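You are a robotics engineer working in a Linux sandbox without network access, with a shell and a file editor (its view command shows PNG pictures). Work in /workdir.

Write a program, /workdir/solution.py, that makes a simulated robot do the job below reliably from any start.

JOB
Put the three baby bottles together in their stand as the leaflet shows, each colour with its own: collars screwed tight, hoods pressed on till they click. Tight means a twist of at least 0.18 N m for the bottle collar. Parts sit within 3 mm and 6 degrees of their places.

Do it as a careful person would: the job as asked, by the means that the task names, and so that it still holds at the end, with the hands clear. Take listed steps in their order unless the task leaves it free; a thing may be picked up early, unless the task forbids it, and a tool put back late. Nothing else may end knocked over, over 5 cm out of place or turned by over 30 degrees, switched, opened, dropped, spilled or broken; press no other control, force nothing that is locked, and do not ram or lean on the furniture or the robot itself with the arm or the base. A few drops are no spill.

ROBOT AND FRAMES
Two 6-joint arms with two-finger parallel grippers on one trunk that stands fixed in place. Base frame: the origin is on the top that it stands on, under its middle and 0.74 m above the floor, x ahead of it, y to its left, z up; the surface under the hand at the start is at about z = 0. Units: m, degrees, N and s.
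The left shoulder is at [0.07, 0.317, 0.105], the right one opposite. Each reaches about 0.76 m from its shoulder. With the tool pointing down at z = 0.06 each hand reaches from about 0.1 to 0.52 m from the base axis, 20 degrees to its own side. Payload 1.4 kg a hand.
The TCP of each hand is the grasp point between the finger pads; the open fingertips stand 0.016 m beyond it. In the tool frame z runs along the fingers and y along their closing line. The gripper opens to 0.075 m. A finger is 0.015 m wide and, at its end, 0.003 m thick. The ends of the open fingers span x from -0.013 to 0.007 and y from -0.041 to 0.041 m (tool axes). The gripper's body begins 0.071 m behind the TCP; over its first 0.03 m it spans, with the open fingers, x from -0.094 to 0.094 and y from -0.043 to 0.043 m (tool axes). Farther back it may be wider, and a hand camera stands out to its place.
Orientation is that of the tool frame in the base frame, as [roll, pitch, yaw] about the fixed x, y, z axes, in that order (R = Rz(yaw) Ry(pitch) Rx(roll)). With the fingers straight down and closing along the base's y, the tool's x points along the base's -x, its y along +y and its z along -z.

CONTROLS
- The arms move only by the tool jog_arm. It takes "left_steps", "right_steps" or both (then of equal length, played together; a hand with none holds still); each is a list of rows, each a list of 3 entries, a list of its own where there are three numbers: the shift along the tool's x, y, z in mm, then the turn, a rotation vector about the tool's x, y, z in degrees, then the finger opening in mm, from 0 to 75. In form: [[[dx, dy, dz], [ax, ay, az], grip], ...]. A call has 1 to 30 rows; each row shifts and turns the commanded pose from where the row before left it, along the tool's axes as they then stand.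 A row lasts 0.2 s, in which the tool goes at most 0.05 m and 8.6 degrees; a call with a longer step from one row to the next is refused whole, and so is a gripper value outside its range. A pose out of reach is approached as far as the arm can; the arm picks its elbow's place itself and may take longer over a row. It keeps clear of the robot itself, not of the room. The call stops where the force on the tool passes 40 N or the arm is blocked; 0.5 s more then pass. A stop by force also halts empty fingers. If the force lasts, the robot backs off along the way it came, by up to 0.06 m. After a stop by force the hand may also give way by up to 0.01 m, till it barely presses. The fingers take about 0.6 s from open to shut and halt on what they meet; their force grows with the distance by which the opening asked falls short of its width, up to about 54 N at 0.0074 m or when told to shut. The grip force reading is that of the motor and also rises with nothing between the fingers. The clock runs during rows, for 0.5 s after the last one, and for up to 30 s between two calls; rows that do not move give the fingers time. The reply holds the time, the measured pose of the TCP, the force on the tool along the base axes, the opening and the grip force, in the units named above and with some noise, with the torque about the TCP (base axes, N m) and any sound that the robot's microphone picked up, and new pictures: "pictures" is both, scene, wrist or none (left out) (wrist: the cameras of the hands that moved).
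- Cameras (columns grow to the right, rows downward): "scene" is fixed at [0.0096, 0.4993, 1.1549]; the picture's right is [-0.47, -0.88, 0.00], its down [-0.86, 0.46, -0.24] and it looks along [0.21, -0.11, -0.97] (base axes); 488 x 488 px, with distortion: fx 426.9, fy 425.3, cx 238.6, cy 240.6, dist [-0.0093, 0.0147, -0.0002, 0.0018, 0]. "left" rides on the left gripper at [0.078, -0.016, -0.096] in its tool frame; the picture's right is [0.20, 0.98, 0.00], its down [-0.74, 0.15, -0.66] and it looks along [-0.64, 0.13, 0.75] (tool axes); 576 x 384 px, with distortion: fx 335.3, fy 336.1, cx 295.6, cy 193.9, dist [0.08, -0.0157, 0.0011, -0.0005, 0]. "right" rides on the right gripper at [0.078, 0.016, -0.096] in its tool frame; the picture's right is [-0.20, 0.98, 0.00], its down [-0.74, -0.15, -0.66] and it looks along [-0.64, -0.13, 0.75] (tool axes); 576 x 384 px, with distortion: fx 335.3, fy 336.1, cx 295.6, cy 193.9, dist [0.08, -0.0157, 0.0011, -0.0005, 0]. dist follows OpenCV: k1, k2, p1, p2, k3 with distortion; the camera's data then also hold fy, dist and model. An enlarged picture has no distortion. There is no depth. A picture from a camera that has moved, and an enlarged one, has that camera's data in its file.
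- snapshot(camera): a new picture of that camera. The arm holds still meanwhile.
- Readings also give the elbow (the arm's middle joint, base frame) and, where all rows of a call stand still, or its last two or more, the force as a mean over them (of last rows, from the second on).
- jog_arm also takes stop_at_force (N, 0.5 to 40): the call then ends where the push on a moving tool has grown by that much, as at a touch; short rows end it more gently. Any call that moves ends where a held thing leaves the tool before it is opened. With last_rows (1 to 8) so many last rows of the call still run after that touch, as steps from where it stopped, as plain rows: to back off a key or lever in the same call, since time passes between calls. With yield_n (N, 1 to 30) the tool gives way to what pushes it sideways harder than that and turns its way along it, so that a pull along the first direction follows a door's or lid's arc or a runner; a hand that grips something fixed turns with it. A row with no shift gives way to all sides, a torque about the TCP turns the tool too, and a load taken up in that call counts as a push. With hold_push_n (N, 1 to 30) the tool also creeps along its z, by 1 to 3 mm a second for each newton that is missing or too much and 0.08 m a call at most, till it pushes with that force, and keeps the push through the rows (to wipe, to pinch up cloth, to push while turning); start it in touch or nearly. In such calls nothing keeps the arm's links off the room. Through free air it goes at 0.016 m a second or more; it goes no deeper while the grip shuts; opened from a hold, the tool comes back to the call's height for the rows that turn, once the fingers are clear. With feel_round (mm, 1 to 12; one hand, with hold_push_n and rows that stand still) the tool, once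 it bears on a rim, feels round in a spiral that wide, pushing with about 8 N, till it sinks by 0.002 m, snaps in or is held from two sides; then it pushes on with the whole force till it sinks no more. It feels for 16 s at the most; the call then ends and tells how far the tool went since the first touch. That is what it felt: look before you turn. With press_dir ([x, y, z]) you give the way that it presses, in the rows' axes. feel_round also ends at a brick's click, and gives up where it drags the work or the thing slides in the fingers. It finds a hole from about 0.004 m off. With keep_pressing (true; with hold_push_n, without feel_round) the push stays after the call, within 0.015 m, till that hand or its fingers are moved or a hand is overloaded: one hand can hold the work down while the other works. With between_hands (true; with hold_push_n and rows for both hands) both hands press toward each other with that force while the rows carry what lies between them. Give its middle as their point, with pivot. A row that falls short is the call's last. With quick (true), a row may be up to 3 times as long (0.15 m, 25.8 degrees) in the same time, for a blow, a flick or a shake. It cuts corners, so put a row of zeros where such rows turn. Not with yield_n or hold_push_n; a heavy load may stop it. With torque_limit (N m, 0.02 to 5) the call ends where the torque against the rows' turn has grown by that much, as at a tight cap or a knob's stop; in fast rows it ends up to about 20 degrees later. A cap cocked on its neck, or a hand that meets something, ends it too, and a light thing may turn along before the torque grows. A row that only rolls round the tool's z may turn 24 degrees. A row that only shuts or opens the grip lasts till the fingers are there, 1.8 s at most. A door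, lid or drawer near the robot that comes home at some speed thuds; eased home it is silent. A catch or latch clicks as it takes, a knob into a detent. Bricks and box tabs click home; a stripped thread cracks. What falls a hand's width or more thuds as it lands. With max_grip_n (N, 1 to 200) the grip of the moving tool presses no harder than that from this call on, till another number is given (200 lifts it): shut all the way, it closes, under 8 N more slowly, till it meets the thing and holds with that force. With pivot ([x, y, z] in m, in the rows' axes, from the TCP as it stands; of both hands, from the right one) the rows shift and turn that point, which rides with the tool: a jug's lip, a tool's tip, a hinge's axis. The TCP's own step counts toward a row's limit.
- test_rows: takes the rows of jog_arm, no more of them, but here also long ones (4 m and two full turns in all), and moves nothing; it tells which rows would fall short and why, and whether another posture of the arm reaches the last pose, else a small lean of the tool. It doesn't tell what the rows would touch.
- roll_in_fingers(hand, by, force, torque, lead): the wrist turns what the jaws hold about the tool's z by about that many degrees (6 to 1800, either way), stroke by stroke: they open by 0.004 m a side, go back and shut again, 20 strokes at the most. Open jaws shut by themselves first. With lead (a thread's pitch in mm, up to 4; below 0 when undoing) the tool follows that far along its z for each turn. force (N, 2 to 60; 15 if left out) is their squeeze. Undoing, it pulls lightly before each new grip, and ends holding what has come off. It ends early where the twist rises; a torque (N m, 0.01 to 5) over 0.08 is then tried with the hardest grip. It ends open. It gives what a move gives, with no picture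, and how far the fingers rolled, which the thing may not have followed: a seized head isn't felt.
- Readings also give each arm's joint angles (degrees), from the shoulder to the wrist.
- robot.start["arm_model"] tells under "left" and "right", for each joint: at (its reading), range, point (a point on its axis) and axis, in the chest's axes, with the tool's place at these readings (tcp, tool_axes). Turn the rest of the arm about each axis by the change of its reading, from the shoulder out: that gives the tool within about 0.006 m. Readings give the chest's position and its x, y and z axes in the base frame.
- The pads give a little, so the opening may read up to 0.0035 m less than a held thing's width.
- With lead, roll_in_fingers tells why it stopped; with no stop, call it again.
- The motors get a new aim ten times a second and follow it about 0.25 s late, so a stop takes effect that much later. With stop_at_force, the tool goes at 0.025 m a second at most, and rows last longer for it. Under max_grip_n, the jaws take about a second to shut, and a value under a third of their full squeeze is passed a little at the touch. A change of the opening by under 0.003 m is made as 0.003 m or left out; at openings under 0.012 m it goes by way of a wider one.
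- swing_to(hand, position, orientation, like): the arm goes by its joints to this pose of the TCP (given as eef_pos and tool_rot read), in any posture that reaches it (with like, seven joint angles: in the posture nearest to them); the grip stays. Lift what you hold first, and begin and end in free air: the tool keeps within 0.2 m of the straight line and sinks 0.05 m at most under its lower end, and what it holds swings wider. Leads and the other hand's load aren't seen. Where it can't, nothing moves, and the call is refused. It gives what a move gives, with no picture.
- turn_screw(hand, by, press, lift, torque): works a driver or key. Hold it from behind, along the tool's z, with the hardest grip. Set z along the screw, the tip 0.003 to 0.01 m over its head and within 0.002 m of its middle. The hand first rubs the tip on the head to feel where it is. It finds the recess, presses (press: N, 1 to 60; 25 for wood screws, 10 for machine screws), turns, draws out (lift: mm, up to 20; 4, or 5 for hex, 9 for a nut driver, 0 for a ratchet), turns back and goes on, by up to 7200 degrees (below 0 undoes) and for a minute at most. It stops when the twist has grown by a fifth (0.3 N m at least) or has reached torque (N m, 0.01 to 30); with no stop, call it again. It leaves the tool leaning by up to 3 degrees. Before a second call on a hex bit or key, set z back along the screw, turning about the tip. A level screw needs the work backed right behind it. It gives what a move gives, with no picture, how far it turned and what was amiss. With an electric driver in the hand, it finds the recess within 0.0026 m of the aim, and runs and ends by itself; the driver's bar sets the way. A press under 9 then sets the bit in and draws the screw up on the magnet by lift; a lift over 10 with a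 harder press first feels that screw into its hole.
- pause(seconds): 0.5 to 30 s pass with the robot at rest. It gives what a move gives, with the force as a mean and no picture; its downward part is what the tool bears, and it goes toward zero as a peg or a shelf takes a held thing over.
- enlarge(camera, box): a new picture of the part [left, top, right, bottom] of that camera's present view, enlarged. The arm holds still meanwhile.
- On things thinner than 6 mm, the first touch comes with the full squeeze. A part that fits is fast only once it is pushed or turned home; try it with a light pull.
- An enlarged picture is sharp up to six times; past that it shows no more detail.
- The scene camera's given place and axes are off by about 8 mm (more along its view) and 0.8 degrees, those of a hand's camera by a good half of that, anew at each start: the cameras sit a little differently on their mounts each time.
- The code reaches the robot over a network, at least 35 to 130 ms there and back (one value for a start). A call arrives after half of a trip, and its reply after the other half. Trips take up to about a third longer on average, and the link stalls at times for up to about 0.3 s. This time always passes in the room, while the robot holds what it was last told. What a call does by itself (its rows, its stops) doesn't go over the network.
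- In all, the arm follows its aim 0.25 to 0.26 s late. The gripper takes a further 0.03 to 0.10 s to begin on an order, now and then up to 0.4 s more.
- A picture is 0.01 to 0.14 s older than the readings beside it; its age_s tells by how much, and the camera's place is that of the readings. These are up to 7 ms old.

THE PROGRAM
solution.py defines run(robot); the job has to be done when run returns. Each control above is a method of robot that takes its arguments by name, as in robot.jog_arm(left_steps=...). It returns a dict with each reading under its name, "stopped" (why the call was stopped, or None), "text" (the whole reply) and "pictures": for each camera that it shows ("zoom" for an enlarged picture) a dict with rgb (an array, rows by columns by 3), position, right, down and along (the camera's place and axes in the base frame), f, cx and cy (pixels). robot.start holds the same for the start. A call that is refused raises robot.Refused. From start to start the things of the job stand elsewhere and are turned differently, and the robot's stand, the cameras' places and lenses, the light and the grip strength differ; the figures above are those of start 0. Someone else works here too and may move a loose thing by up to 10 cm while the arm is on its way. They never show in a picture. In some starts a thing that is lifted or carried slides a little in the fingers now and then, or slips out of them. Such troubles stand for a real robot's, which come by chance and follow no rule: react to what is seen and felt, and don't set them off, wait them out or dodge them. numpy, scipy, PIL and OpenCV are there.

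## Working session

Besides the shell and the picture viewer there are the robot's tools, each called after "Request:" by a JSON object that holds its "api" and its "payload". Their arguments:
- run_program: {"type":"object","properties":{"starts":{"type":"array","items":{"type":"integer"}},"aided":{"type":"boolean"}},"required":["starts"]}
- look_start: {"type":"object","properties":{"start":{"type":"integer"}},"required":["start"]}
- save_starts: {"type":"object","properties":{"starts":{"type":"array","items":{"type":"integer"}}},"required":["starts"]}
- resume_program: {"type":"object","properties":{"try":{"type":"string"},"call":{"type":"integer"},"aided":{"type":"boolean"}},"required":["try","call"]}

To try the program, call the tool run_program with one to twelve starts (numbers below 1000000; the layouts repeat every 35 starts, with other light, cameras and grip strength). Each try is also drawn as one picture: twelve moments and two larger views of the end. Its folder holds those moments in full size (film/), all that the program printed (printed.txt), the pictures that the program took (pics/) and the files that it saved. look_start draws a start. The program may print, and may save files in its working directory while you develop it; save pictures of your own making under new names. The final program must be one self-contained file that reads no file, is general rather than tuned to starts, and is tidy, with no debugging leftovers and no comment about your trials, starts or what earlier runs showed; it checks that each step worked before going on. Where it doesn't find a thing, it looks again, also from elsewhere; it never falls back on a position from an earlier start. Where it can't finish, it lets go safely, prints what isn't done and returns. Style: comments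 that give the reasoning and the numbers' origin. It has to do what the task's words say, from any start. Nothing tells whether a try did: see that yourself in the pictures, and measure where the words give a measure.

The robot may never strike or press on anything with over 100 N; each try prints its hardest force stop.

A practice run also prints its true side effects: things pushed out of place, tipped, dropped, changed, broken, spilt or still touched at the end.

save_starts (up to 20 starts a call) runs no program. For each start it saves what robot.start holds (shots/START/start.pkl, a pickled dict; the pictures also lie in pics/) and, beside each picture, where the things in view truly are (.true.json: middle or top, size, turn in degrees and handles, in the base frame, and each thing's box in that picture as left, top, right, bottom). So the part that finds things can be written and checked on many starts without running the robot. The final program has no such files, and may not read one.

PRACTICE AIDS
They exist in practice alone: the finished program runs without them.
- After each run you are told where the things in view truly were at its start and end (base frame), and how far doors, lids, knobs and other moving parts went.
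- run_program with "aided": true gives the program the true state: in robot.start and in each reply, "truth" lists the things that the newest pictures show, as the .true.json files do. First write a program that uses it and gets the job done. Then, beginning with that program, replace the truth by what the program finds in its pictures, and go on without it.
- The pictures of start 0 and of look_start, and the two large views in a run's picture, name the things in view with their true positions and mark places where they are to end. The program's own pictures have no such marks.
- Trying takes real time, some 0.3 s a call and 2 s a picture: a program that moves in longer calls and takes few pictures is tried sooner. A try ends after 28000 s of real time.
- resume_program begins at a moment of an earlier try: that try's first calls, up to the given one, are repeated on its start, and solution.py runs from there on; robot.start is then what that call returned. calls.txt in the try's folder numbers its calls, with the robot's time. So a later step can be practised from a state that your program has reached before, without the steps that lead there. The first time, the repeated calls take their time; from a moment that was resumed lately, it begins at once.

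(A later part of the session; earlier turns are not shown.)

```bash
cd /workdir && cat src/40_plan.py src/45_arm.py
```

```text
# ------------------------------------------------------------------------------ keeping clear
# The hand is a heap of balls in tool axes, the things in the room are cylinders.

LINK = .045                                         # half the thickness of the arm's links
PARKED = {"left": rad([75, -25, 105, 80, 0, 0]), "right": rad([-75, -25, 105, 80, 0, 0])}     # folded, facing out


def link_balls(foot, q):
    """Both sides of the shoulder, points along the upper arm and the forearm, the wrist, and the motor
    that stands 9 cm out from it."""
    points, axes, _ = chain(foot, q)
    along = np.array([.25, .5, .75, 1])[:, None]
    balls = [points[..., 1:2, :] + [[-.02], [.02]] * axes[..., 1:2, :]]
    balls += [points[..., i, None, :] * (1 - along) + points[..., i + 1, None, :] * along for i in (1, 2)]
    return np.concatenate(balls + [points[..., 4:5, :] - [[0], [.06]] * axes[..., 4:5, :]], -2)


class Room:
    """What an arm has to keep clear of: things, rods (end, end, radius), the leaflet (x of its foot,
    least and most y), the wall on the right (its y) and everything below the floor."""

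    def __init__(self, things, rods, leaflet, wall, floor):
        rows = [(*t.at((low + high) / 2000), *t.axis, r / 1000, (high - low) / 2000)
                for t in things for r, low, high in BULK[t.kind]]
        rows += [(*(a + b) / 2, *unit(b - a), r, norm(b - a) / 2) for a, b, r in rods]
        self.solids, self.leaflet, self.wall, self.floor = np.array(rows), leaflet, wall, floor

    def gap(self, points, radii, most=.035):
        """The least free space (up to `most`) round each set of balls in a stack; not the floor's."""
        x_foot, y_low, y_high = self.leaflet
        x, y, z = np.moveaxis(points, -1, 0)
        # The leaflet leans back by 30 degrees and is 0.27 m high; the back wall is 0.17 m behind its foot.
        gaps = np.maximum(np.maximum((x_foot - x) * .87 + z * .5, z - .28), np.maximum(y_low - y, y - y_high))
        gaps = np.minimum(gaps, np.minimum(x_foot + .15 - x, y - self.wall))
        gaps = np.minimum(gaps - radii, most).reshape(-1)
        flat, radii = points.reshape(-1, 3), np.broadcast_to(radii, x.shape).reshape(-1)
        reach = np.hypot(self.solids[:, 6], self.solids[:, 7]) + most
        near = ((self.solids[:, :3] > flat.min(0) - LINK - reach[:, None])
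                & (self.solids[:, :3] < flat.max(0) + LINK + reach[:, None])).all(1)
        solids, reach = self.solids[near], reach[near]
        apart = (flat * flat).sum(1)[:, None] - 2 * flat @ solids[:, :3].T + (solids[:, :3] ** 2).sum(1)
        i, j = np.nonzero(apart < (reach + radii[:, None]) ** 2)
        v, solid = flat[i] - solids[j, :3], solids[j]
        h = (v * solid[:, 3:6]).sum(1)
        out, over = np.sqrt(np.maximum(apart[i, j] - h * h, 0)) - solid[:, 6], abs(h) - solid[:, 7]
        d = np.minimum(np.maximum(out, over), 0) + np.hypot(np.maximum(out, 0), np.maximum(over, 0))
        np.minimum.at(gaps, i, d - radii[i])
        return gaps.reshape(x.shape).min(-1)

    def gap_at(self, foot, q, balls):
        """Free space round arm and hand in each of these postures, also to the floor and the arm itself."""
        if len(q) > 200:
            return np.r_[self.gap_at(foot, q[:200], balls), self.gap_at(foot, q[200:], balls)]
        p, R = forward(foot, q)
        hand, links = p[:, None] + balls[:, :3] @ R.swapaxes(1, 2), link_balls(foot, q)
        own = np.min([norm(hand - links[:, k, None], axis=-1) for k in range(5)], 0) - .05
        links = links[:, 4:]
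        # The fingertips have to come down to the table; `ease` sees to it that they stay above.
        low = hand[..., 2] + .02 * (norm(balls[:, :3], axis=1) < .06)
        gaps = np.minimum(np.minimum(own, low - self.floor) - balls[:, 3], links[..., 2:].min(1) - LINK - self.floor)
        return np.minimum(gaps.min(1), self.gap(np.concatenate([hand, links], 1), np.r_[balls[:, 3], [LINK] * links.shape[1]]))


def steps_between(q0, q1, shift, angle):
    """Postures on the joints' straight way, no farther apart than a shift and a turn of the tool."""
    fine = np.linspace(0, 1, 25)
    p, R = forward(0, q0 + fine[:, None] * (q1 - q0))
    cost = np.maximum(norm(np.diff(p, axis=0), axis=1) / shift,
                      norm(turn_of(R[:-1].swapaxes(1, 2) @ R[1:]), axis=1) / angle)
    cost = np.r_[0, np.cumsum(np.maximum(cost, abs(q1 - q0).max() / 24 / (1.5 * angle)) + 1e-9)]
    t = np.interp(np.linspace(0, cost[-1], int(cost[-1]) + 2), cost, fine)
    return q0 + t[1:, None] * (q1 - q0)


def route(arm, q1, room, margin=.025):
    """Corners of a way with `margin` of free space; near its ends, with what the ends have."""
    q0, foot, balls = arm.posture(), arm.foot(), arm.balls()
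    ends = room.gap_at(foot, np.array([q0, q1]), balls)
    tips = forward(foot, np.array([q0, q1]))[0]

    def clear(a, b):
        q = steps_between(a, b, .015, .1)
        away = norm(forward(foot, q)[0][:, None] - tips, axis=-1)
        needed = np.minimum((ends - .002 + .2 * away).min(1), margin)
        return all((room.gap_at(foot, q[i::3], balls) >= needed[i::3]).all() for i in range(min(3, len(q))))

    if clear(q0, q1):
        return [q1]
    # Corners are drawn round the straight way, with the arm more or less folded and raised.
    along, folded, stray = CHANCE.uniform(size=(3, 1000, 1))
    corners = q0 + np.clip(1.4 * along - .2, 0, 1) * (q1 - q0)
    corners += folded ** 2 * (PARKED[arm.side] - corners) * [0, 1, 1, .5, 0, 0]
    corners += stray * CHANCE.normal([0, -.2, -.15, -.1, 0, 0], [.25, .35, .35, .4, .25, .25], corners.shape)
    corners = corners[arm.leeway(corners) > .05]
    corners = corners[room.gap_at(foot, corners, balls) > margin]
    detours = norm(corners - q0, axis=1) + norm(corners - q1, axis=1)
    trees = [[q0]], [[q1]]                          # the free ways found so far from either end
    for q in corners[np.argsort(detours + CHANCE.exponential(.3, len(corners)))][:200]:
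        ways = []
        for tree in trees:
            near = sorted(tree[1:], key=lambda way: norm(way[-1] - q) + .3 * len(way))[:2]
            ways.append(next((way + [q] for way in tree[:1] + near if clear(way[-1], q)), []))
            tree += [ways[-1]] * bool(ways[-1])
        if all(ways):
            return ways[0][1:] + ways[1][-2::-1]
    if margin > .02:
        return route(arm, q1, room, .012)
    raise Trouble(f"no free way for the {arm.side} arm")


# ------------------------------------------------------------------------------ driving an arm

# Measured on the joints: their stiffness (N m/rad), how far friction makes each trail its aim
# (a little under the mean, so as never to overdo it), and the most that it is off in free air.
STIFFNESS = np.array([350, 350, 350, 20, 12, 10])
FRICTION = rad([.03, .13, .1, .42, .36, .44])
SLOP = rad([.7, .8, 1, 1.4, 1, 1.1])


class Arm:
    """One arm. Poses and postures are the true ones, that is the readings put right by `faults`."""

    def __init__(self, robot, side):
        self.robot, self.side = robot, side
        self.faults = np.zeros(len(FAULT_SPREAD))
        self.faults[PLAY] = USUAL_PLAY
        self.slack = np.zeros(6)                    # which flank of its play each joint rests on
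        self.drag = np.zeros(6)                     # which way its motor pulls against friction
        self.grip, self.heard, self.halt, self.wood = OPEN, "", None, None
        self.load, self.gripped = None, None        # the held part, and its pose when it was gripped
        self.goal, self.shunned = None, []          # the posture that it works at, and those that led to trouble
        self.read(robot.start)
        self.aim = self.motors.copy()               # the posture that the motors were last given
        p, R = forward(BASE[side], self.motors)
        place, axes = camera_pose(robot.start["pictures"][side])
        self.mount = R.T @ (place - p), R.T @ axes

    def read(self, reply):
        self.reply = reply
        self.heard += str(reply.get("heard") or "")
        j = self.reading("joint angles")
        self.motors = rad([j[0], j[1], j[3], j[4], j[5] - 90, j[6]])
        if self.side == "left":
            self.motors *= [-1, 1, 1, 1, -1, -1]
        # The pose is given more finely than the joint angles are.
        fine = inverse(BASE[self.side], self.reading("eef_pos"),
                       Rotation.from_euler("xyz", rad(self.reading("tool_rot"))).as_matrix())
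        if abs(fine - self.motors).max() < .003:
            self.motors = fine
        self.opening = float(self.reading("opening"))

    def reading(self, name):
        return np.array(self.reply[f"{self.side}_{name}"])

    def posture(self):
        return self.motors + joint_error(self.motors, self.slack, self.faults)

    def foot(self, faults=None):
        return BASE[self.side] + (self.faults if faults is None else faults)[..., FOOT]

    def pose(self):
        return forward(self.foot(), self.posture())

    def camera(self, faults=None):
        """The camera's true place and axes on the tool."""
        faults = self.faults if faults is None else faults
        return self.mount[0] + faults[..., MOUNT_SHIFT], turn(faults[..., MOUNT_TURN]) @ self.mount[1]

    def snapshot(self):
        return View(self, self.robot.snapshot(camera=self.side)["pictures"][self.side])

    def motors_for(self, q):
        return q - joint_error(q - self.faults[OFFSET], 0, self.faults)

    def leeway(self, q):
        """How far (rad) each posture of a stack is from the ends of the joints; -1 if there is none."""
        m = q - self.faults[OFFSET]
        room = np.minimum(m - LOWEST[self.side], HIGHEST[self.side] - m)
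        room[..., 2] = np.minimum(room[..., 2], m[..., 2] - FOREARM_BEND - rad(12))     # arm stretched
        return np.nan_to_num(room.min(-1), nan=-1)

    def balls(self):
        return hand_balls(self.side, max(self.opening, self.grip), self.load)

    def play(self, aims, rest=2, **options):
        """Send the motors through these postures; True if nothing stopped them."""
        way, before = [self.aim], self.motors
        for aim in aims:
            if np.isnan(aim).any():
                raise Trouble(f"the {self.side} arm does not reach")
            way += list(steps_between(way[-1], aim, .048, rad(8.3)))
        way = np.array(way + rest * way[-1:])
        p, R = forward(0, way)
        back = R[:-1].swapaxes(1, 2)
        rows = [[shift.tolist(), angle.tolist(), 1000 * self.grip] for shift, angle in
                zip(1000 * apply(back, np.diff(p, axis=0)), deg(turn_of(back @ R[1:])))]
        for first in range(0, len(rows), 30):
            try:
                self.read(self.robot.jog_arm(**{f"{self.side}_steps": rows[first:first + 30]}, **options))
            except self.robot.Refused as refusal:
                self.aim = way[first]
                raise Trouble(f"the robot refused a move: {refusal}")
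            self.halt = self.reply["stopped"] or "out of reach" * ("out of reach" in self.reply["text"])
            if self.halt:
                break
        if "row's line" in self.halt:               # after a touch the aim stays on the way, else it is the posture
            way = np.linspace(way[:-1], way[1:], 16, axis=1).reshape(-1, 6)
            way = way[:1 + norm(forward(0, way)[0] - forward(0, self.motors)[0], axis=1).argmin()]
        elif self.halt:
            way = self.motors[None]
        for step in np.diff(way, axis=0):
            self.drag = np.clip(self.drag + step / FRICTION, -1, 1)
        self.aim, self.drag = way[-1], self.drag * (len(way) > 1)
        # A joint rests on the flank that its last sizeable move pushed it to.
        way = np.array([before, *way[1:]])
        for j in range(6):
            far = np.nonzero(abs(way[:, j] - self.motors[j]) > SLOP[j])[0]
            moved = self.motors[j] - way[far[-1] if len(far) else 0, j]
            self.slack[j] = np.clip(self.slack[j] - moved / rad(.12), -1, 1)
        return not self.halt

    def expect(self, through):
        if not through:
            raise Trouble(f"the {self.side} arm was {self.halt}")

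    def follow(self, corners):
        """Go through true postures in free air, each joint straight from one to the next."""
        aims = [self.aim]
        for q in corners:
            aims += list(steps_between(aims[-1], self.motors_for(q), .046, rad(8)))
        # Half steps at both ends keep the start and the stop soft.
        if len(aims) > 3:
            aims = [aims[0], .6 * aims[0] + .4 * aims[1], *aims[1:-1], .3 * aims[-2] + .7 * aims[-1], aims[-1]]
        self.expect(self.play(aims[1:]))
        self.rebase()

    def rebase(self):
        """Rows are steps from an aim that no reading tells, and a stop blurs it. In free air it leads
        the motors by about their friction, so the idea of it is drawn that way."""
        self.aim = self.aim - .6 * (self.aim - self.motors - FRICTION * self.drag)

    def slide(self, p, R, step=.015, **options):
        """Move straight to a pose, `step` in each row; True if nothing stopped it."""
        now, (p0, R0) = self.posture(), self.pose()
        w = turn_of(R @ R0.T)
        t = np.linspace(0, 1, int(max(norm(p - p0) / step, norm(w) / min(6 * step, .12))) + 2)[1:, None]
        q = inverse(self.foot(), p0 + t * (p - p0), turn(t * w) @ R0)
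        if self.leeway(q).min() < -.02:
            raise Trouble(f"the {self.side} arm does not reach")
        # The motors' lag behind their aim is carried along, or the tool would swerve by as much,
        # and a joint that turns back first has to cross its friction and its play.
        lag, sense = self.aim - self.motors_for(now), np.sign(np.diff(q, axis=0, prepend=now[None]))
        crossing = FRICTION * (sense - self.drag) + self.faults[PLAY] * (sense + self.slack)
        lag = lag + t * (np.clip(lag, -SLOP, SLOP) - lag) + crossing * ramp(abs(q - now), rad(.03), rad(.15))
        return self.play(self.motors_for(q) + lag, **options)

    def settle(self, p, R, within=.0009, tries=4):
        """Slide to a pose again and again, till the readings say that the tool is there. Every move
        lands some 0.4 mm off at random, so the height, which matters least, is judged mildly."""
        for _ in range(tries):
            now, R_now = self.pose()
            if norm((now - p) * [1, 1, .4]) < within and norm(turn_of(R_now.T @ R)) < 20 * within:
                break
            self.expect(self.slide(p, R, .012, rest=1))

    def yielding(self, q, point, force):
        """How far the joints give in these postures while a point on the tool pushes down. Aiming
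        beyond by just that makes the push upright; a deeper aim alone would push along the hand."""
        p, R = forward(self.foot(), q)
        return -force * jacobian(self.foot(), q, p + R @ point)[..., 2] / STIFFNESS

    def set_grip(self, opening, force=200):
        """The jaws may begin late and overshoot on rubber, so this waits till they stand still."""
        self.grip = opening
        self.play([], max_grip_n=force)
        for _ in range(3):
            before = self.opening
            if opening > .02 and abs(before - opening) < .002:
                break
            self.play([], rest=1)
            if abs(before - self.opening) < .0005:
                break
```

```bash
cd /workdir && cat src/47_hold.py src/50_job.py
```

```text
# ------------------------------------------------------------------------------ ways to hold a part
# A grip is the part's pose in tool axes. The jaws close across its axis, which passes between the
# pads at `height` and is leant against the tool by some angle: at 0 the tool comes straight from
# above, at positive leans its camera hangs low beside the part and sees it from the side.

Handling = namedtuple("Handling", "heights force leans best seat clear entry drop")
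# heights: where it may be gripped (m); the first is the place from which it is put in its seat.
# force: of the grip (N), gentle on rubber and thin plastic.
# leans, best: the leans (degrees) at which the part is put in its seat, and the one preferred.
# seat: its foot's height over the ring's or bottle's. Over that seat: the height at which it clears
# what stands there, at which it enters its close fit, and at which it is let go (below 0: pushed).
HANDLING = {"bottle": Handling((.068, .045, .016), 20, (10, 60), 18, .001, .036, .022, -.002),
            "vent": Handling((.075, .036), 15, (-70, 70), 35, .0405, .078, .014, .005),
            "teat": Handling((.031,), 12, (10, 50), 25, .1195, .018, .004, 0),
            "collar": Handling((.0135, .005), 30, (10, 45), 25, .1045, .059, .0175, -.002),
            "hood": Handling((.028,), 20, (10, 50), 25, .118, .046, .007, -.003)}
PADS = np.array([-.002, 0, .007])                   # the middle of the fingers' flat ends
SPARE = .017                                        # the jaws open this much wider than the part
LIFT = .05                                          # parts are neared and lifted over this height
AZIMUTHS = rad(np.arange(0, 360, 10))
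FEASIBLE = .15                                      # see `ease`: 1.5 degrees of joint, 2 mm of space


def grip_on(part, lean, height=None, pads=PADS):
    axis = about(1, rad(lean)) @ -UP
    return Thing(part.kind, part.colour, pads - (height or HANDLING[part.kind].heights[0]) * axis, axis)


def lean_of(grip):
    return deg(np.arctan2(-grip.axis[0], -grip.axis[2]))


def height_of(grip):
    return (PADS - grip.place) @ grip.axis


def width_of(grip):
    bulk = BULK[grip.kind]
    return 2 * next((r for r, _, top in bulk if 1000 * height_of(grip) < top), bulk[-1][0]) / 1000


def lowest_finger(R, opening):
    """How far the fingers reach below the TCP."""
    balls = FINGER_BALLS + [0, opening / 2, 0, 0]
    return (balls[:, 3] + abs(R[..., 2, 1:2]) * balls[:, 1] - R[..., 2, ::2] @ balls[:, :3:2].T).max(-1)


def tool_for(grip, place, axis, R):
    """The tool's pose, turned as little from R as may be, that has the gripped part at this pose."""
    R = swing(R @ grip.axis, axis) @ R
    return place - R @ grip.place, R


def upward(R):
    """The nearest way to straight up that leaves a part midway between open jaws."""
    return unit(UP - R[..., 1] * R[..., 2:, 1])


def ease(arm, room, grip, places, axes, rise, opening=None):
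    """How easily the hand has this grip on a part at these poses, and `rise` above them, for each
    turn round the part's axis: 1 with 10 degrees of each joint and 15 mm of space to spare, 0 with
    none. Returns that and the tool's axes."""
    R = frame(axes)[:, None] @ about(2, AZIMUTHS) @ swing(grip.axis, UP)
    p = places[:, None] - R @ grip.place
    postures = [inverse(arm.foot(), p + lift * upward(R), R) for lift in (0, rise)]
    score = np.minimum(*map(arm.leeway, postures)) / rad(10)
    score = np.minimum(score, (.6 - abs(R[..., 2, 1])) / .15)       # jaws within 35 degrees of level
    opening = width_of(grip) + SPARE if opening is None else opening
    shut = hand_balls(arm.side, width_of(grip))[:2 * len(FINGER_BALLS)]      # nothing else may come between
    # Where the fingers would reach below the part they can grip it up to 5 mm higher.
    bottoms = np.array([[Thing(grip.kind, None, *pose).lowest()[2]] for pose in zip(places, axes)])
    score = np.minimum(score, (p[..., 2] - lowest_finger(R, opening) - bottoms + .006) / .006)
    hands = np.r_[hand_balls(arm.side, opening), shut], hand_balls(arm.side, opening, grip if rise > .02 else None)
    for q, balls in zip(postures, hands):
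        possible = score > FEASIBLE
        if possible.any():
            gaps = room.gap_at(arm.foot(), q[possible], balls)
            score[possible] = np.minimum(score[possible], gaps / .015)
    for q in arm.shunned:
        score = np.where(norm(postures[1] - q, axis=-1) < .4, np.minimum(score, (np.minimum(score, 1) + FEASIBLE) / 2), score)
    # Among easy ones, the roomier is taken, with level jaws, a straight wrist and an elbow not quite folded.
    elbow, wrist = np.nan_to_num(postures[0][..., 2]), np.nan_to_num(postures[0][..., 4])
    liking = .05 * np.minimum(score, 2) - .3 * abs(R[..., 2, 1]) - .1 * abs(wrist) - .2 * ramp(elbow, rad(130), rad(150))
    return np.clip(score, 0, 1) * (1 + liking), R


def lookouts(arm):
    """Postures, drawn at random, in which the camera looks down past raised fingers."""
    q = CHANCE.uniform(rad([-110, -35, 50, 25, -55, -110]), rad([110, 55, 135, 82, 55, 110]), (60000, 6))
    p, R = forward(arm.foot(), q)
    eye, looking = p + R @ arm.mount[0], R @ arm.mount[1][:, 2]
    return q[(looking[:, 2] < -.45) & (p[:, 2] > .16) & (eye[:, 2] > .19) & (eye[:, 2] < .38)][:2500]


# ------------------------------------------------------------------------------ looking about

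class Scout:
    """Moves the arms through the room and keeps the picture of it up to date."""

    def __init__(self, robot):
        self.arms = [Arm(robot, side) for side in SIDES]
        self.world, self.table = World(self.arms), Table()
        self.lookouts = {arm: lookouts(arm) for arm in self.arms}
        self.open_view = {arm: View(arm, robot.start["pictures"][arm.side]) for arm in self.arms}
        self.busy, self.eyes, self.stacks = None, [], {}
        # Till the survey knows better, a standing bottle may be anywhere and the walls are near.
        self.pegs, self.leaflet, self.wall, self.floor = [], (.45, -1, 1), -.6, .125
        self.area = np.stack(np.meshgrid(np.arange(.02, .64, .04), np.arange(-.84, .9, .04), [.02]), -1).reshape(-1, 3)

    def room(self, arm, but=()):
        """The room as this arm finds it, with the other one parked."""
        other = self.arms[arm is self.arms[0]]
        (joints, axes, _), tip = chain(other.foot(), PARKED[other.side]), forward(other.foot(), PARKED[other.side])[0]
        rods = [(0 * UP, UP, .045), (0 * UP, .08 * UP, .07), (joints[4], tip, .1)]      # the camera's mast; that hand
        rods += [(base, base + .1 * UP, LINK) for base in BASE.values()]
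        rods += [(joints[1] - .055 * axes[1], joints[1] + .055 * axes[1], .05)]
        rods += [(a, b, .055) for a, b in zip(joints[1:4], joints[2:5])]
        rods += [(np.r_[peg, 0], np.r_[peg, PEG_TOP], PEG_RADIUS + .002) for peg in self.pegs]
        things = [t for t in self.world.things if not t.holder and t not in but]
        return Room(things, rods, self.leaflet, self.wall, self.floor)

    def park(self):
        if self.busy:
            self.busy.follow(route(self.busy, PARKED[self.busy.side], self.room(self.busy)))
        self.busy = None

    def go(self, arm, q):
        if arm is not self.busy:
            self.park()
        self.busy = arm
        arm.follow(route(arm, q, self.room(arm)))

    def look(self, arm):
        covered = [part for stack in self.stacks.values() for part in stack[2:-1]]
        return self.world.study(arm.snapshot().developed(), covered)

    def face(self, arms, points, need, thing=None):
        """Bring a camera to where it shows the most of the points, each counted by its need, and from
        another side than the last looks. Returns that arm; the need of what it shows is cut."""
        choices = []
        for arm in arms:
            q, view, room = self.lookouts[arm], self.open_view[arm], self.room(arm, [thing])
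            (p, R), (place, axes) = forward(arm.foot(), q), arm.camera()
            eyes = p + R @ place
            rays = np.float32(points[need > .01]) - np.float32(eyes[:, None])
            local = rays @ np.float32(R @ axes)
            clearing = cv2.distanceTransform(np.uint8(~view.finger_mask()), cv2.DIST_L2, 0)
            shows = ramp(sample(clearing, view.pixel(local)) * local[..., 2] / view.f, .012, .05 if thing else .035)
            shows *= ramp(-norm(rays, axis=-1), -.55, -.15 if thing else -.3)
            gain = shows @ need[need > .01] / (1 + .08 * norm(q - arm.posture(), axis=1)) * (1 if arm is self.busy else .6)
            for eye in self.eyes[-8:]:
                gain *= .3 + .7 * ramp(norm(eyes - eye, axis=1), .03, .14)
            if thing:                               # neither end on nor grazing
                slant = deg(np.arccos(abs(unit(rays[:, 0]) @ thing.axis)))
                gain *= ramp(slant, 5, 35) * ramp(-unit(rays[:, 0])[:, 2], .2, .6)
            best = np.argsort(-gain * (arm.leeway(q) > .03))[:400]
            best = best[room.gap_at(arm.foot(), q[best], hand_balls(arm.side, OPEN)) > .03]
            if thing and len(best):
                sight = eyes[best, None] + rays[best] * np.linspace(.3, .92, 12)[:, None]
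                gain[best] *= .3 + .7 * ramp(room.gap(sight, 0), .005, .025)
            choices += [(gain[i], arm, q[i], eyes[i], shows[i]) for i in best]
        for _, arm, q, eye, shows in sorted(choices, key=lambda choice: -choice[0])[:1]:
            self.eyes.append(eye)
            arm.grip = OPEN
            self.go(arm, q)
            need[need > .01] *= 1 - .6 * shows
            return arm
        raise Trouble("no place to look from")

    def inspect(self, thing, arm=None):
        arm = arm or min(self.arms, key=lambda a: norm(thing.place - a.foot()) - .08 * (a is self.busy))
        return self.look(self.face([arm], thing.middle()[None], np.ones(1), thing))

    def best(self, colour, kind):
        """The loose things of a sort, the surest first."""
        things = [t for t in self.world.things if (t.colour, t.kind) == (colour, kind) and not t.seated]
        return sorted(things, key=lambda t: -min(t.credit, 1.3 * SURE) - t.best)

    def survey(self):
        """Calibrate both arms, and find the stand, the parts and what else is in the way."""
        for arm in self.arms:
            # The wrist is near the end of its range, so the hand leans outward as it rises.
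            (p, R), pitch_axis = arm.pose(), chain(0, arm.posture())[1][1]
            arm.slide(p + (.2 - p[2]) * UP, turn(rad(-22) * pitch_axis) @ R, .03)
            arm.follow([PARKED[arm.side]])
        views, (x, y, _) = [], self.area.T
        for arm in self.arms:
            need, own = 1. * (x > .15) * (x < .52) * (abs(y - arm.foot()[1] / 3) < .33), []
            while len(own) < 6:
                own.append(self.face([arm], self.area, need).snapshot())
            arm.wood = wood_tint(own)
            self.world.learn_mount(own)
            for view in own:
                self.world.study(view.developed())
            views += own

        def sweep(need, enough, most):
            for _ in range(most):
                if enough():
                    break
                doubtful = [t.middle() for t in self.world.things if t.credit < SURE]
                points, needs = np.array([*self.area, *doubtful]), np.r_[need, [6] * len(doubtful)]
                arm = self.face(self.arms, points, needs)
                views.append(arm.snapshot())
                self.world.study(views[-1].developed())
                need[:] = np.maximum(needs[:len(need)], .02 * (need > 0))

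        rings = {(colour, "ring") for colour in COLOURS}
        sweep(1. * (x > .15) * (abs(y) < .45), lambda: not rings & self.world.missing(), 20)
        if rings & self.world.missing():
            raise Trouble("the stand was not found")
        self.stacks = {colour: self.best(colour, "ring")[:1] for colour in COLOURS}
        for ring, in self.stacks.values():
            ring.seated = True
        # The boards lie on either side of the stand, the leaflet behind it, a wall beyond the right board.
        middle = np.mean([ring.place[1] for ring, in self.stacks.values()])
        self.wall, self.leaflet = min(middle - .75, -.6), (.45, middle - .31, middle + .31)
        self.area = self.area[abs(y - middle - .02) < .58]
        need = 1. * (norm(self.area[:, None] - list(BASE.values()), axis=-1).min(1) > .09)
        sweep(need, lambda: (need > .45).mean() < .04 and not self.world.missing(), 45)
        for view in views:
            self.table.add(view.developed())
        self.leaflet = self.world.leaflet = self.table.leaflet(middle)
        self.world.weed()
        sweep(need, lambda: not self.world.missing(), 15)
        self.pegs, self.floor = self.table.pegs(self.world.things, self.leaflet), BOARD
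        for thing in [t for t in self.world.things if t.credit <= SURE and (t.colour, t.kind) not in self.world.missing()]:
            if not thing.seated:
                self.world.remove(thing)

    def find(self, colour, kind, skip=0):
        """A loose part of this sort, just seen from near by. One that is gone is sought where it
        was first, and then all over the table."""
        need = np.full(len(self.area), .05)
        for _ in range(30):
            parts = self.best(colour, kind)
            if not parts:
                for place in self.world.last_seen.pop((colour, kind), []):
                    need += np.exp(-norm(self.area[:, :2] - place[:2], axis=1) ** 2 / .12 ** 2)
                need /= need.max()
                self.look(self.face(self.arms, self.area, need))
                continue
            part = parts[skip % len(parts)]
            score = self.inspect(part).get(part)
            if score is None:
                part.credit -= .15
            unsure = self.world.two_faced(part) and part.sense < (.15 if kind == "bottle" else .08)
            if score and part in self.world.things and part.credit > SURE and not unsure:
                return part
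        raise Trouble(f"no {colour} {kind} found")
```

```bash
cd /workdir && sed -n 1,290p src/60_job.py
```

```text
# ------------------------------------------------------------------------------ the job

# The leaflet's order. A stack is a ring and what stands in it.
PARTS = ("bottle", "vent", "teat", "collar", "hood")
PITCH, TIGHT = .003, .0975                          # the thread's pitch, and the tight collar's foot over the bottle's
BULB, PINCH = .0122, .0095                          # a teat's bulb, and the opening asked to hold it with some 10 N
ATTEMPTS = 10                                       # for each part; a change of grip counts as one


def base_of(stack, kind):
    return stack[0] if kind == "bottle" else stack[:2][-1]


def seat_of(stack, kind):
    """Where the foot of a part belongs. The parts of a stack are tied in the filter, so the top
    one, which was seen last, tells as well as any."""
    return np.r_[stack[-1].place[:2], base_of(stack, kind).place[2] + HANDLING[kind].seat]


class Planner(Scout):
    """Chooses arms and grips."""

    def seating(self, arm, grip, stack):
        """The ease of putting a part in its seat with this grip, and the tool's axes for it."""
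        how, lean = HANDLING[grip.kind], lean_of(grip)
        if not how.leans[0] - 10 < lean < how.leans[1] + 10 or height_of(grip) < how.heights[0] - .03:
            return 0, None
        score, R = ease(arm, self.room(arm, stack), grip, (seat_of(stack, grip.kind) + how.drop * UP)[None],
                        UP[None], how.clear - how.drop)
        outside = max(how.leans[0] - lean, lean - how.leans[1], 0)
        return score.max() * (1 - abs(abs(lean) - how.best) / 200 - .2 * (lean < 0) - outside / 25), R[0, score.argmax()]

    def relays(self, part, stack):
        """Poses on bare wood in which the part could be put down to be gripped anew, and how
        easily it would get to its seat from each."""
        long = part.kind in ("bottle", "vent")
        spots = np.array([np.r_[spot, 0] for spot in self.table.spots(.06 if long else .04)]).reshape(-1, 3)
        others = np.array([t.middle() for t in self.world.things if t is not part and not t.holder])
        reach = norm(spots[:, None] - list(BASE.values()), axis=-1).min(1)
        spots = spots[(reach > .17) & (reach < .5) & (spots[:, 0] > .14) & (spots[:, 0] < self.leaflet[0] - .08)
                      & (spots[:, 1] > self.wall + .2) & (norm(spots[:, None, :2] - others[:, :2], axis=-1).min(1) > .1)]
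        if not len(spots):
            raise Trouble("no free place on the table")
        chosen = [spots[norm(spots - stack[0].place, axis=1).argmin()]]
        while len(chosen) < min(len(spots), 12):    # spread out, but near the stand for choice
            apart = norm(spots[:, None] - chosen, axis=-1).min(1)
            chosen.append(spots[np.argmax(apart / (.15 + norm(spots - stack[0].place, axis=1)) ** 2)])
        # On its side a part may roll. Let go at a tilt, it rights itself: this keeps within three
        # quarters of the angle at which its middle would be over its foot's edge. A vent can't
        # stand, and let go with its tube a little raised it drops onto its side.
        axes = tilted(LYING.get(part.kind, 90), 16)
        if part.kind == "vent":
            axes, ends = axes + tilted(105, 16), np.arange(32) % 16
        else:
            for tilt in range(0, {"bottle": 15, "hood": 45}.get(part.kind, 60), 15):
                axes += tilted(tilt, 12 if tilt else 1)
            ends = np.minimum(np.arange(len(axes)), 16)                 # the pose in which each comes to rest
        poses = [Thing(part.kind, part.colour, 0 * UP, axis) for axis in axes]
        places = np.array(chosen)[:, None] - [pose.middle() * [1, 1, 0] + pose.lowest()[2] * UP for pose in poses]
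        axes = np.broadcast_to(axes, places.shape)
        resting = [x[:, :ends.max() + 1].reshape(-1, 3) for x in (places, axes)]
        # From a pose that leads nowhere it is at least within easy reach for another change of grip.
        onward = .14 - .1 * norm(resting[0] - [.3, stack[0].place[1], 0], axis=1) + .02 * resting[1][:, 2]
        for arm in self.arms:
            for grip in (grip_on(part, lean) for lean in range(-65, 66, 10)):
                final = self.seating(arm, grip, stack)[0]
                if final > FEASIBLE:
                    score = ease(arm, self.room(arm, [part]), grip, *resting, LIFT)[0].max(1)
                    onward = np.maximum(onward, np.minimum(score, final))
        onward = onward.reshape(len(chosen), -1)[:, ends]
        onward *= np.interp(axes[..., 2], *(([-.25, 0], [.4, 1]) if long else ([0, .7, .97, 1], [.3, .5, .7, 1])))
        return places.reshape(-1, 3), axes.reshape(-1, 3), onward.ravel()

    def relay(self, arm, grip, part, relays):
        """The best of these poses for a grip: its worth, place, axis and the tool's axes."""
        places, axes, onward = relays
        score, R = ease(arm, self.room(arm, [part]), grip, places, axes, LIFT)
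        worth = np.minimum(score, onward[:, None] + .1 * score * onward[:, None]) * (score > FEASIBLE)
        i, j = np.unravel_index(worth.argmax(), worth.shape)
        return worth[i, j], places[i], axes[i], R[i, j]

    def choose_grip(self, part, stack):
        """The arm, grip and tool's axes that take the part to its seat, or else to a relay."""
        picks = []
        for arm in self.arms:
            room = self.room(arm, [part])
            for rank, height in enumerate(HANDLING[part.kind].heights):
                for grip in (grip_on(part, lean, height) for lean in range(-145, 146, 5)):
                    score, R = ease(arm, room, grip, part.place[None], part.axis[None], LIFT)
                    if score.max() > FEASIBLE:
                        picks.append((score.max() * .8 ** rank, arm, grip, R[0, score.argmax()]))
        picks.sort(key=lambda pick: -pick[0])

        def both(first, second):
            return (min(first, second) + .1 * (first + second)) * (second > 0)

        finals = [self.seating(arm, grip, stack)[0] for _, arm, grip, _ in picks]
        worths = [both(pick[0], final * (final > FEASIBLE + .05)) for pick, final in zip(picks, finals)]
        if picks and max(worths) < .5:
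            relays, tried = self.relays(part, stack), set()
            for i, (score, arm, grip, _) in enumerate(picks):
                sort = arm, round(lean_of(grip) / 15), round(height_of(grip), 2)
                if sort not in tried and (len(tried) < 16 or max(worths) <= 0):
                    tried.add(sort)
                    worths[i] = max(worths[i], .6 * both(score, self.relay(arm, grip, part, relays)[0]))
        if max(worths, default=0) <= 0:
            raise Trouble(f"no grip on the {part}")
        return picks[np.argmax(worths)][1:]

    def choose_stroke(self, stack):
        """The arm and grip with the widest free swing round the collar: also the azimuths of its
        start and end, and one between them at which the hand can come down."""
        collar, choices = stack[-1], []
        places = stack[1].place + np.outer([HANDLING["collar"].seat, TIGHT], UP)
        for arm in self.arms:
            room = self.room(arm, stack)
            for lean in range(10, 45, 5):
                grip = grip_on(collar, lean)
                free = ease(arm, room, grip, places, np.array([UP, UP]), 0, OPEN)[0].min(0) > .35
                way_in = ease(arm, room, grip, places[:1], UP[None], LIFT, OPEN)[0][0]
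                for i in np.nonzero(free & (way_in > FEASIBLE))[0]:
                    ahead, back = (min(np.cumprod(np.roll(free, -i)[:0:-1][::way]).sum(), 8) for way in (-1, 1))
                    choices.append((ahead + back + 4 * way_in[i] - lean / 10 + 2 * (arm is self.busy),
                                    arm, grip, AZIMUTHS[i] + rad(10) * np.array([ahead, 0, -back])))
        if not choices:
            raise Trouble(f"no room to turn the {collar}")
        return max(choices, key=lambda choice: choice[0])[1:]


class Job(Planner):
    def __init__(self, robot):
        super().__init__(robot)
        self.fast = set()                           # collars that are tight and hoods that have clicked
        self.attempts = Counter()                   # by colour and stage
        self.serving = None                         # the colour that is being worked on

    # -------------------------------------------------------------------------- picking and placing

    def hover(self, arm, p, R, rise, extra=.02):
        """Go to `rise` above a pose, or somewhat higher if the arm reaches."""
        q = inverse(arm.foot(), p + np.linspace(rise, rise + extra, 5)[:, None] * upward(R), R)
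        good = (arm.leeway(q) > .05) & (self.room(arm).gap_at(arm.foot(), np.nan_to_num(q), arm.balls()) > .005)
        if arm.leeway(q[:1]) < 0:
            raise Trouble(f"the {arm.side} arm does not reach")
        arm.goal = q[0]
        self.go(arm, q[np.nonzero(good)[0].max(initial=0)])

    def lift(self, arm, rise):
        """Rise by as much of this as the arm can."""
        p, R = arm.pose()
        lifts = np.arange(.005, rise + .001, .005)
        reached = np.cumprod(arm.leeway(inverse(arm.foot(), p + lifts[:, None] * upward(R), R)) > .015).sum()
        if reached:
            arm.expect(arm.slide(p + lifts[reached - 1] * upward(R), R))
            arm.rebase()

    def lower(self, arm, p, R, step, force):
        """Go down to a pose, or to a touch; returns how far short that is. The joints' friction can
        feel like a touch, but only once."""
        for _ in range(2):
            through = arm.slide(p, R, step, stop_at_force=force)
            short = (arm.pose()[0] - p)[2]
            if short < (.004 if through else .002):
                break
            arm.expect(through or "row's line" in arm.halt)
        return short

    def holds(self, arm, grip):
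        # The pads give by up to 3.5 mm. Empty jaws go to the opening asked and rest there with no force.
        return -.006 < arm.opening - width_of(grip) < .004 and arm.reading("gripper_force") > 2

    def pick(self, arm, part, grip, R):
        arm.grip, ground = width_of(grip) + SPARE, 0

        def pose():
            p, R_now = tool_for(grip, part.place, part.axis, R)
            # Of slanting jaws the lower one has to touch first: the upper one would roll the part out.
            p = p + .006 * R_now[2, 1] * R_now[:, 1]
            dig = max(part.lowest()[2] + .001 + lowest_finger(R_now, arm.grip), ground) - p[2]
            # The fingertips reach 9 mm beyond the middle of the pads: any higher, they would miss the axis.
            if dig > .0095:
                raise Trouble(f"the fingers do not get down round the {part}")
            return p + max(dig, 0) * upward(R_now), R_now

        def check(may_be_dark):
            for _ in range(3):
                before = part.middle()
                if self.look(arm).get(part) == 0 and not may_be_dark or part not in self.world.things:
                    arm.goal = None
                    raise Trouble(f"the {part} is no longer where it was")
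                if norm(part.middle() - before) < .005:
                    break

        self.hover(arm, *pose(), LIFT)
        check(False)
        p, R = pose()
        arm.settle(p + (LIFT - .01) * upward(R), R, .002, 2)
        self.lower(arm, p, R, .012, 12)
        touched = bool(arm.halt)                    # the table or a board, whose friction would keep the jaws open
        check(True)                                 # it now lies in the hand's shadow
        ground = (arm.pose()[0][2] + .001) * touched
        arm.settle(*pose(), .0012, 2)
        arm.set_grip(PINCH * (part.kind == "teat"), HANDLING[part.kind].force)
        if not self.holds(arm, grip):
            raise Trouble(f"the grip on the {part} failed at {1000 * arm.opening:.0f} mm")
        # The jaws have centred it and turned it square to themselves. A teat's bulb gives, and all of it with it.
        held, height = part.within(*arm.pose()), height_of(grip)
        axis = unit(held.axis * [1, 0, 1])
        dent = np.sqrt(np.clip(1 - arm.opening / BULB, .01, .3)) * (part.kind == "teat")
        arm.gripped = Thing(part.kind, part.colour, held.at(height) * [1, 0, 1] - height * axis, axis, np.array([0, dent, 0]))
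        arm.load = part
        self.world.renew(part, arm.gripped, .002, rad(4), arm)
        if part.colour in COLOURS:                  # there is only one of it
            for twin in self.best(part.colour, part.kind):
                if twin is not part:
                    self.world.remove(twin)
        self.lift(arm, LIFT + .02)
        self.watch(arm)

    def watch(self, arm, stack=()):
        """Look at the held part, which may have slid in the fingers, and at the stack below it. All
        pictures show the part alike and share their errors, so each starts from the grip as taken."""
        part = arm.load
        for shift, tilt in ((.0015, 4), (.006, 12)):
            if not self.holds(arm, arm.gripped):
                raise Trouble(f"the {part} has slipped")
            self.world.renew(part, arm.gripped, np.array([shift, .0007, shift]), rad(tilt), arm)
            shown = self.look(arm)
            if shown.get(part) != 0:
                break
        if tilt > 4 and (shown.get(part) or 0) > .7:
            arm.gripped = copy(part)
        if stack and shown.get(part) == 0:
            raise Trouble(f"the {part} does not lie in the fingers as it did")
        if stack and stack[-1].credit < 0 and not shown.get(stack[-1]):
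            raise Trouble(f"the {stack[-1]} is no longer where it was")

    def release(self, arm, place, axis):
        """The held part is expected to come to rest like this."""
        part, arm.load = arm.load, None
        self.world.renew(part, Thing(part.kind, part.colour, place, axis), .003, rad(6))
        part.credit, part.best, part.sense = 1.9 * SURE, 0, .15

    def let_go(self, arm, place, axis, rise):
        self.release(arm, place, axis)
        arm.set_grip(width_of(arm.gripped) + SPARE)
        self.lift(arm, rise)

    def set_down(self, arm, stack):
        part = arm.load
        worth, place, axis, R = self.relay(arm, part, part, self.relays(part, stack))
        if worth <= 0:
            raise Trouble(f"no place to put the {part} down")
        self.hover(arm, *tool_for(part, place, axis, R), LIFT)
        self.watch(arm)
        p, R = tool_for(part, place, axis, R)
        p[2] = max(p[2], lowest_finger(R, arm.opening + SPARE) + .002)
        arm.settle(p + .012 * UP, R, .0015, 3)
        self.lower(arm, p - .0015 * UP, R, .004, 6)
        down = part.carried(*arm.pose())
        if axis[2] < .9:
            self.world.dropped.add((part.colour, part.kind))
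        if axis[2] > .5:
            down.place[2], down.axis = down.lowest()[2], UP
        self.let_go(arm, down.place, down.axis, LIFT + .02)
        self.look(arm)

    def put(self, arm, stack, R):
        """Lower the held part into its seat, steering by pictures that show both."""
        part, how = arm.load, HANDLING[arm.load.kind]

        def pose(rise):
            return tool_for(part, seat_of(stack, part.kind) + rise * UP, UP, R)

        def line_up(rise, within):
            for _ in range(4):
                self.watch(arm, stack)
                held = part.carried(*arm.pose())
                off = held.place - seat_of(stack, part.kind) - rise * UP
                if norm(off[:2]) < within and abs(off[2]) < .003 and angle_between(held.axis, UP) < rad(2):
                    break
                arm.settle(*pose(rise), .8 * within, 3)

        self.hover(arm, *pose(0), how.clear)
        line_up(how.clear, .0025)
        for _ in range(3):
            arm.settle(*pose(how.entry + .004), .0015, 2)
            line_up(how.entry + .004, .001 if part.kind in ("collar", "hood", "teat") else .0014)
```

```bash
cd /workdir && sed -n 290,545p src/60_job.py
```

```text
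            line_up(how.entry + .004, .001 if part.kind in ("collar", "hood", "teat") else .0014)
            short = self.lower(arm, *pose(how.drop), .004, 8) + min(how.drop, 0)
            if short < .004:
                return self.let_go(arm, seat_of(stack, part.kind), UP, max(how.clear, LIFT) + .015)
            self.world.shake(stack[1:] or stack, np.array([.001, .001, 0]) * (len(stack) > 1))
            self.lift(arm, how.entry + .006 - short)
        raise Trouble(f"the {part} does not go in")

    def sits(self, part, stack):
        """Whether the part is upright on the stack's axis at the height of its seat."""
        # A hood rests a little high till it is pressed.
        height, sunk = HANDLING[part.kind].seat + .002 * (part.kind == "hood"), .004 if part.kind == "hood" else .003
        if len(stack) > 1:
            self.world.shake(stack[1:], np.array([.0008, .0008, 0]))
        for attempt in range(4):
            shown = self.inspect(part) if attempt or not self.busy else self.look(self.busy)
            if part not in self.world.things:
                return False
            if shown.get(part) == 0 and attempt:
                self.world.shake([part], .003, rad(8))
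            elif shown.get(part):
                off = part.middle() - base_of(stack, part.kind).at(height + MIDDLE[part.kind])
                # The task allows 3 mm and 6 degrees; a single look has to show it well within that.
                misfit = max(norm(off[:2]) / .003, abs(off[2]) / sunk, angle_between(part.axis, UP) / rad(6))
                if misfit < (.65 if attempt == 0 else 1):
                    return True
                if attempt > 1:
                    break
        return False

    def add_part(self, stack):
        """Take the stack's next part one stage on: to its seat, or to where it can be gripped better."""
        kind = PARTS[len(stack) - 1]
        colour = {"vent": "blue", "teat": "beige"}.get(kind, stack[0].colour)
        attempts = self.attempts[stack[0].colour, len(stack)]

        def on_top():
            return next((t for t in self.best(colour, kind) if norm(t.place - seat_of(stack, kind)) < .035), None)

        def accept(part):
            if not part or not self.sits(part, stack):
                return False
            self.world.tie(part, base_of(stack, kind), HANDLING[kind].seat,
                           [.001, .001, .003 if kind in ("collar", "hood") else .0004], rad(.7))
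            part.seated = True
            stack.append(part)
            print(f"{part} placed")
            return True

        carried_over = self.busy and self.busy.load
        if not carried_over:
            if accept(on_top()):
                return
            part = on_top() or self.find(colour, kind, attempts)
            arm, grip, R = self.choose_grip(part, stack)
            self.pick(arm, part, grip, R)
        arm, part = self.busy, self.busy.load
        score, R = self.seating(arm, part, stack)
        # After trouble with a part in the hand, a new grip is tried every other time.
        if part.kind != kind or score < FEASIBLE or carried_over and attempts % 2 == 0:
            return self.set_down(arm, stack)
        arm.heard = ""
        self.put(arm, stack, R)
        if kind == "hood" and "snap" in arm.heard:
            self.fast.add(part)
        if not accept(part):
            raise Trouble(f"the {part} does not sit in its place")

    # -------------------------------------------------------------------------- screwing and pressing

    def screw(self, stack):
        """Turn the collar on in strokes. The bottle spins freely in its ring and is held only by the
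        friction under its foot, about 0.02 N m for each newton of push: so the push is the clutch."""
        bottle, collar = stack[1], stack[-1]
        arm, grip, (start, way_in, end) = self.choose_stroke(stack)

        def poses(a, b):
            R = about(2, np.linspace(a, b, int(abs(b - a) / rad(7)) + 2)[1:]) @ swing(grip.axis, UP)
            return collar.place - R @ grip.place, R

        def pose(a):
            return [x[-1] for x in poses(a, a)]

        def swing_round(a, b):
            arm.expect(arm.play(arm.motors_for(inverse(arm.foot(), *poses(a, b))), rest=1))

        arm.grip = OPEN
        self.hover(arm, *pose(way_in), LIFT, .01)
        self.look(arm)
        arm.expect(arm.slide(*pose(way_in), .012))
        azimuth, turned, since_down, stops = way_in, 0, 0, 0
        while True:
            swing_round(azimuth, start)
            azimuth = start
            self.world.shake([collar], np.array([0, 0, .001]))
            self.world.shake(stack[1:], np.array([.0005, .0005, 0]))
            self.look(arm)
            # The collar comes down by 7 mm in all. One that jams high up is cocked on its thread.
            high = collar.place[2] - bottle.place[2] - TIGHT
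            down = high < .0025
            since_down *= down
            if down and stops >= 2 or since_down > rad(900) or turned > rad(2200) or stops >= 5:
                break
            arm.settle(*pose(start), .0012, 2)
            arm.set_grip(0, 32)
            if not self.holds(arm, grip):
                raise Trouble(f"the grip on the {collar} failed")
            p, R = poses(start, end)
            p[:, 2] = arm.pose()[0][2] - np.linspace(0, PITCH * (start - end) / (2 * np.pi), len(p))
            q = np.array([arm.posture(), *inverse(arm.foot(), p, R)])
            pushing = arm.motors_for(q) + arm.yielding(q, PADS, 18 if since_down < rad(450) else 25)
            arm.play([(arm.aim + pushing[0]) / 2, pushing[0]], rest=1)
            through = arm.play(pushing[1:], rest=1, torque_limit=.25)
            stroke = max(-turn_of(arm.pose()[1] @ pose(start)[1].T)[2], 0)
            azimuth, turned, since_down = start - stroke, turned + stroke, since_down + stroke
            stops = stops + 1 if "torque" in arm.halt else 0
            if through:
                arm.play([arm.motors_for(q[-1])], rest=0)
            arm.set_grip(OPEN)
        swing_round(azimuth, way_in)
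        self.lift(arm, LIFT + .015)
        if not (down and stops >= 2):
            raise Trouble(f"the {collar} does not get tight")
        self.fast.add(collar)
        print(f"{collar} tight")

    def press(self, stack):
        """Press the hood on with shut fingertips, so that no hard grip has to carry the push."""
        hood, tip, choices = stack[-1], np.array([.005, 0, .016]), []
        for arm in self.arms:
            for lean in range(15, 50, 5):
                grip = grip_on(hood, lean, .0466, tip)
                score, R = ease(arm, self.room(arm, stack), grip, hood.place[None], UP[None], .015, 0)
                choices.append((score.max() - lean / 200 + .2 * (arm is self.busy), arm, grip, R[0, score.argmax()]))
        _, arm, grip, R = max(choices, key=lambda choice: choice[0])
        self.hover(arm, *tool_for(grip, hood.place, UP, R), .015, .01)
        self.look(arm)
        arm.set_grip(0, 10)
        p, R = tool_for(grip, hood.place, UP, R)
        arm.settle(p + .004 * UP, R, .001, 3)
        arm.heard = ""
        arm.slide(p - .001 * UP, R, .004)
        for force in (7, 13, 19, 25, 30, 34):       # push fits take 5 to about 25 N
            q = inverse(arm.foot(), np.r_[p[:2], arm.pose()[0][2]], R)
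            through = arm.play([arm.motors_for(q) + arm.yielding(q, tip, force)], rest=3)
            if "snap" in arm.heard or not through:
                break
        arm.play([arm.motors_for(q)], rest=0)
        if "snap" in arm.heard:
            self.fast.add(hood)
        self.lift(arm, .025)
        arm.set_grip(OPEN)
        self.world.shake([hood], np.array([.0005, .0005, .002]))
        if hood not in self.fast:
            raise Trouble(f"the {hood} did not click")
        print(f"{hood} clicked")

    # -------------------------------------------------------------------------- the whole

    def recover(self, trouble):
        """After any trouble: note a lost part, open an empty hand and get it out of the thick."""
        print(f"trouble: {trouble}")
        for arm in self.arms:
            arm.shunned += [] if arm.goal is None else [arm.goal]
            arm.goal = None
        arm = self.busy
        if not arm:
            return
        arm.play([arm.motors])
        if arm.load and not self.holds(arm, arm.gripped):
            part = arm.load
            self.world.dropped.add((part.colour, part.kind))
            seat = seat_of(self.stacks[self.serving], part.kind)
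            if norm((part.carried(*arm.pose()).place - seat)[:2]) < .015:
                self.release(arm, seat, UP)         # it may have fallen into its place
            else:
                self.world.lose(part)
                arm.load = None
        if not arm.load and arm.grip <= PINCH:
            arm.set_grip(min(arm.opening + SPARE, OPEN))
        if self.room(arm).gap_at(arm.foot(), arm.posture()[None], arm.balls()) < .02:
            with suppress(Trouble):
                self.lift(arm, LIFT)

    def stage(self, stack):
        """From 1 for the bare ring to 6; a half less while the collar or the hood is loose."""
        return len(stack) - .5 * (stack[-1].kind in ("collar", "hood") and stack[-1] not in self.fast)

    def open_steps(self):
        """The stage, the attempts so far and the colour of each stack that can still be worked on."""
        steps = []
        for colour, stack in self.stacks.items():
            top = stack[-1]
            if top.credit < 0 and top.kind not in ("ring", "collar") and top not in self.fast:
                stack.pop()                         # missed in several pictures: it is checked anew
                top.seated, top.credit = False, 1.9 * SURE
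            stage = self.stage(stack)
            if stage < 6 and self.attempts[colour, stage] < ATTEMPTS:
                steps.append((stage, self.attempts[colour, stage], colour))
        return steps

    def assemble(self):
        """Do each of the leaflet's steps for all three bottles before the next."""
        while True:
            steps = self.open_steps()
            if self.busy and self.busy.load:        # the part in the hand comes first
                steps = [step for step in steps if step[2] == self.serving]
                if not steps:
                    self.empty_hand()
                    continue
            if not steps:
                return
            stage, _, self.serving = min(steps)
            try:
                {4.5: self.screw, 5.5: self.press}.get(stage, self.add_part)(self.stacks[self.serving])
            except Trouble as trouble:
                self.recover(trouble)
            self.attempts[self.serving, stage] += 1
            for arm in self.arms:
                arm.goal = None

    def empty_hand(self):
        """Put down a part that can't be fitted; as a last resort, on whatever is below it."""
        arm = self.busy
        for _ in range(3):
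            try:
                if arm.load:
                    self.set_down(arm, self.stacks[self.serving])
            except Trouble as trouble:
                self.recover(trouble)
        if arm.load:
            p, R = arm.pose()
            with suppress(Trouble):
                self.lower(arm, p - arm.load.carried(p, R).lowest()[2] * UP, R, .01, 6)
            down = arm.load.carried(*arm.pose())
            with suppress(Trouble):
                self.let_go(arm, down.place, down.axis, LIFT)

    def report(self):
        for colour in COLOURS:
            stage = self.stage(self.stacks[colour]) if self.stacks else 1
            step = {4.5: "tightening the collar", 5.5: "pressing the hood on"}.get(stage)
            print(f"{colour} bottle done" if stage == 6 else
                  f"not done: the {colour} bottle, from {step or 'fitting the ' + PARTS[int(stage) - 1]} on")


def run(robot):
    job = Job(robot)
    try:
        job.survey()
        job.assemble()
    except Trouble as trouble:
        job.recover(trouble)
    with suppress(Trouble):
        job.park()
    job.report()
```

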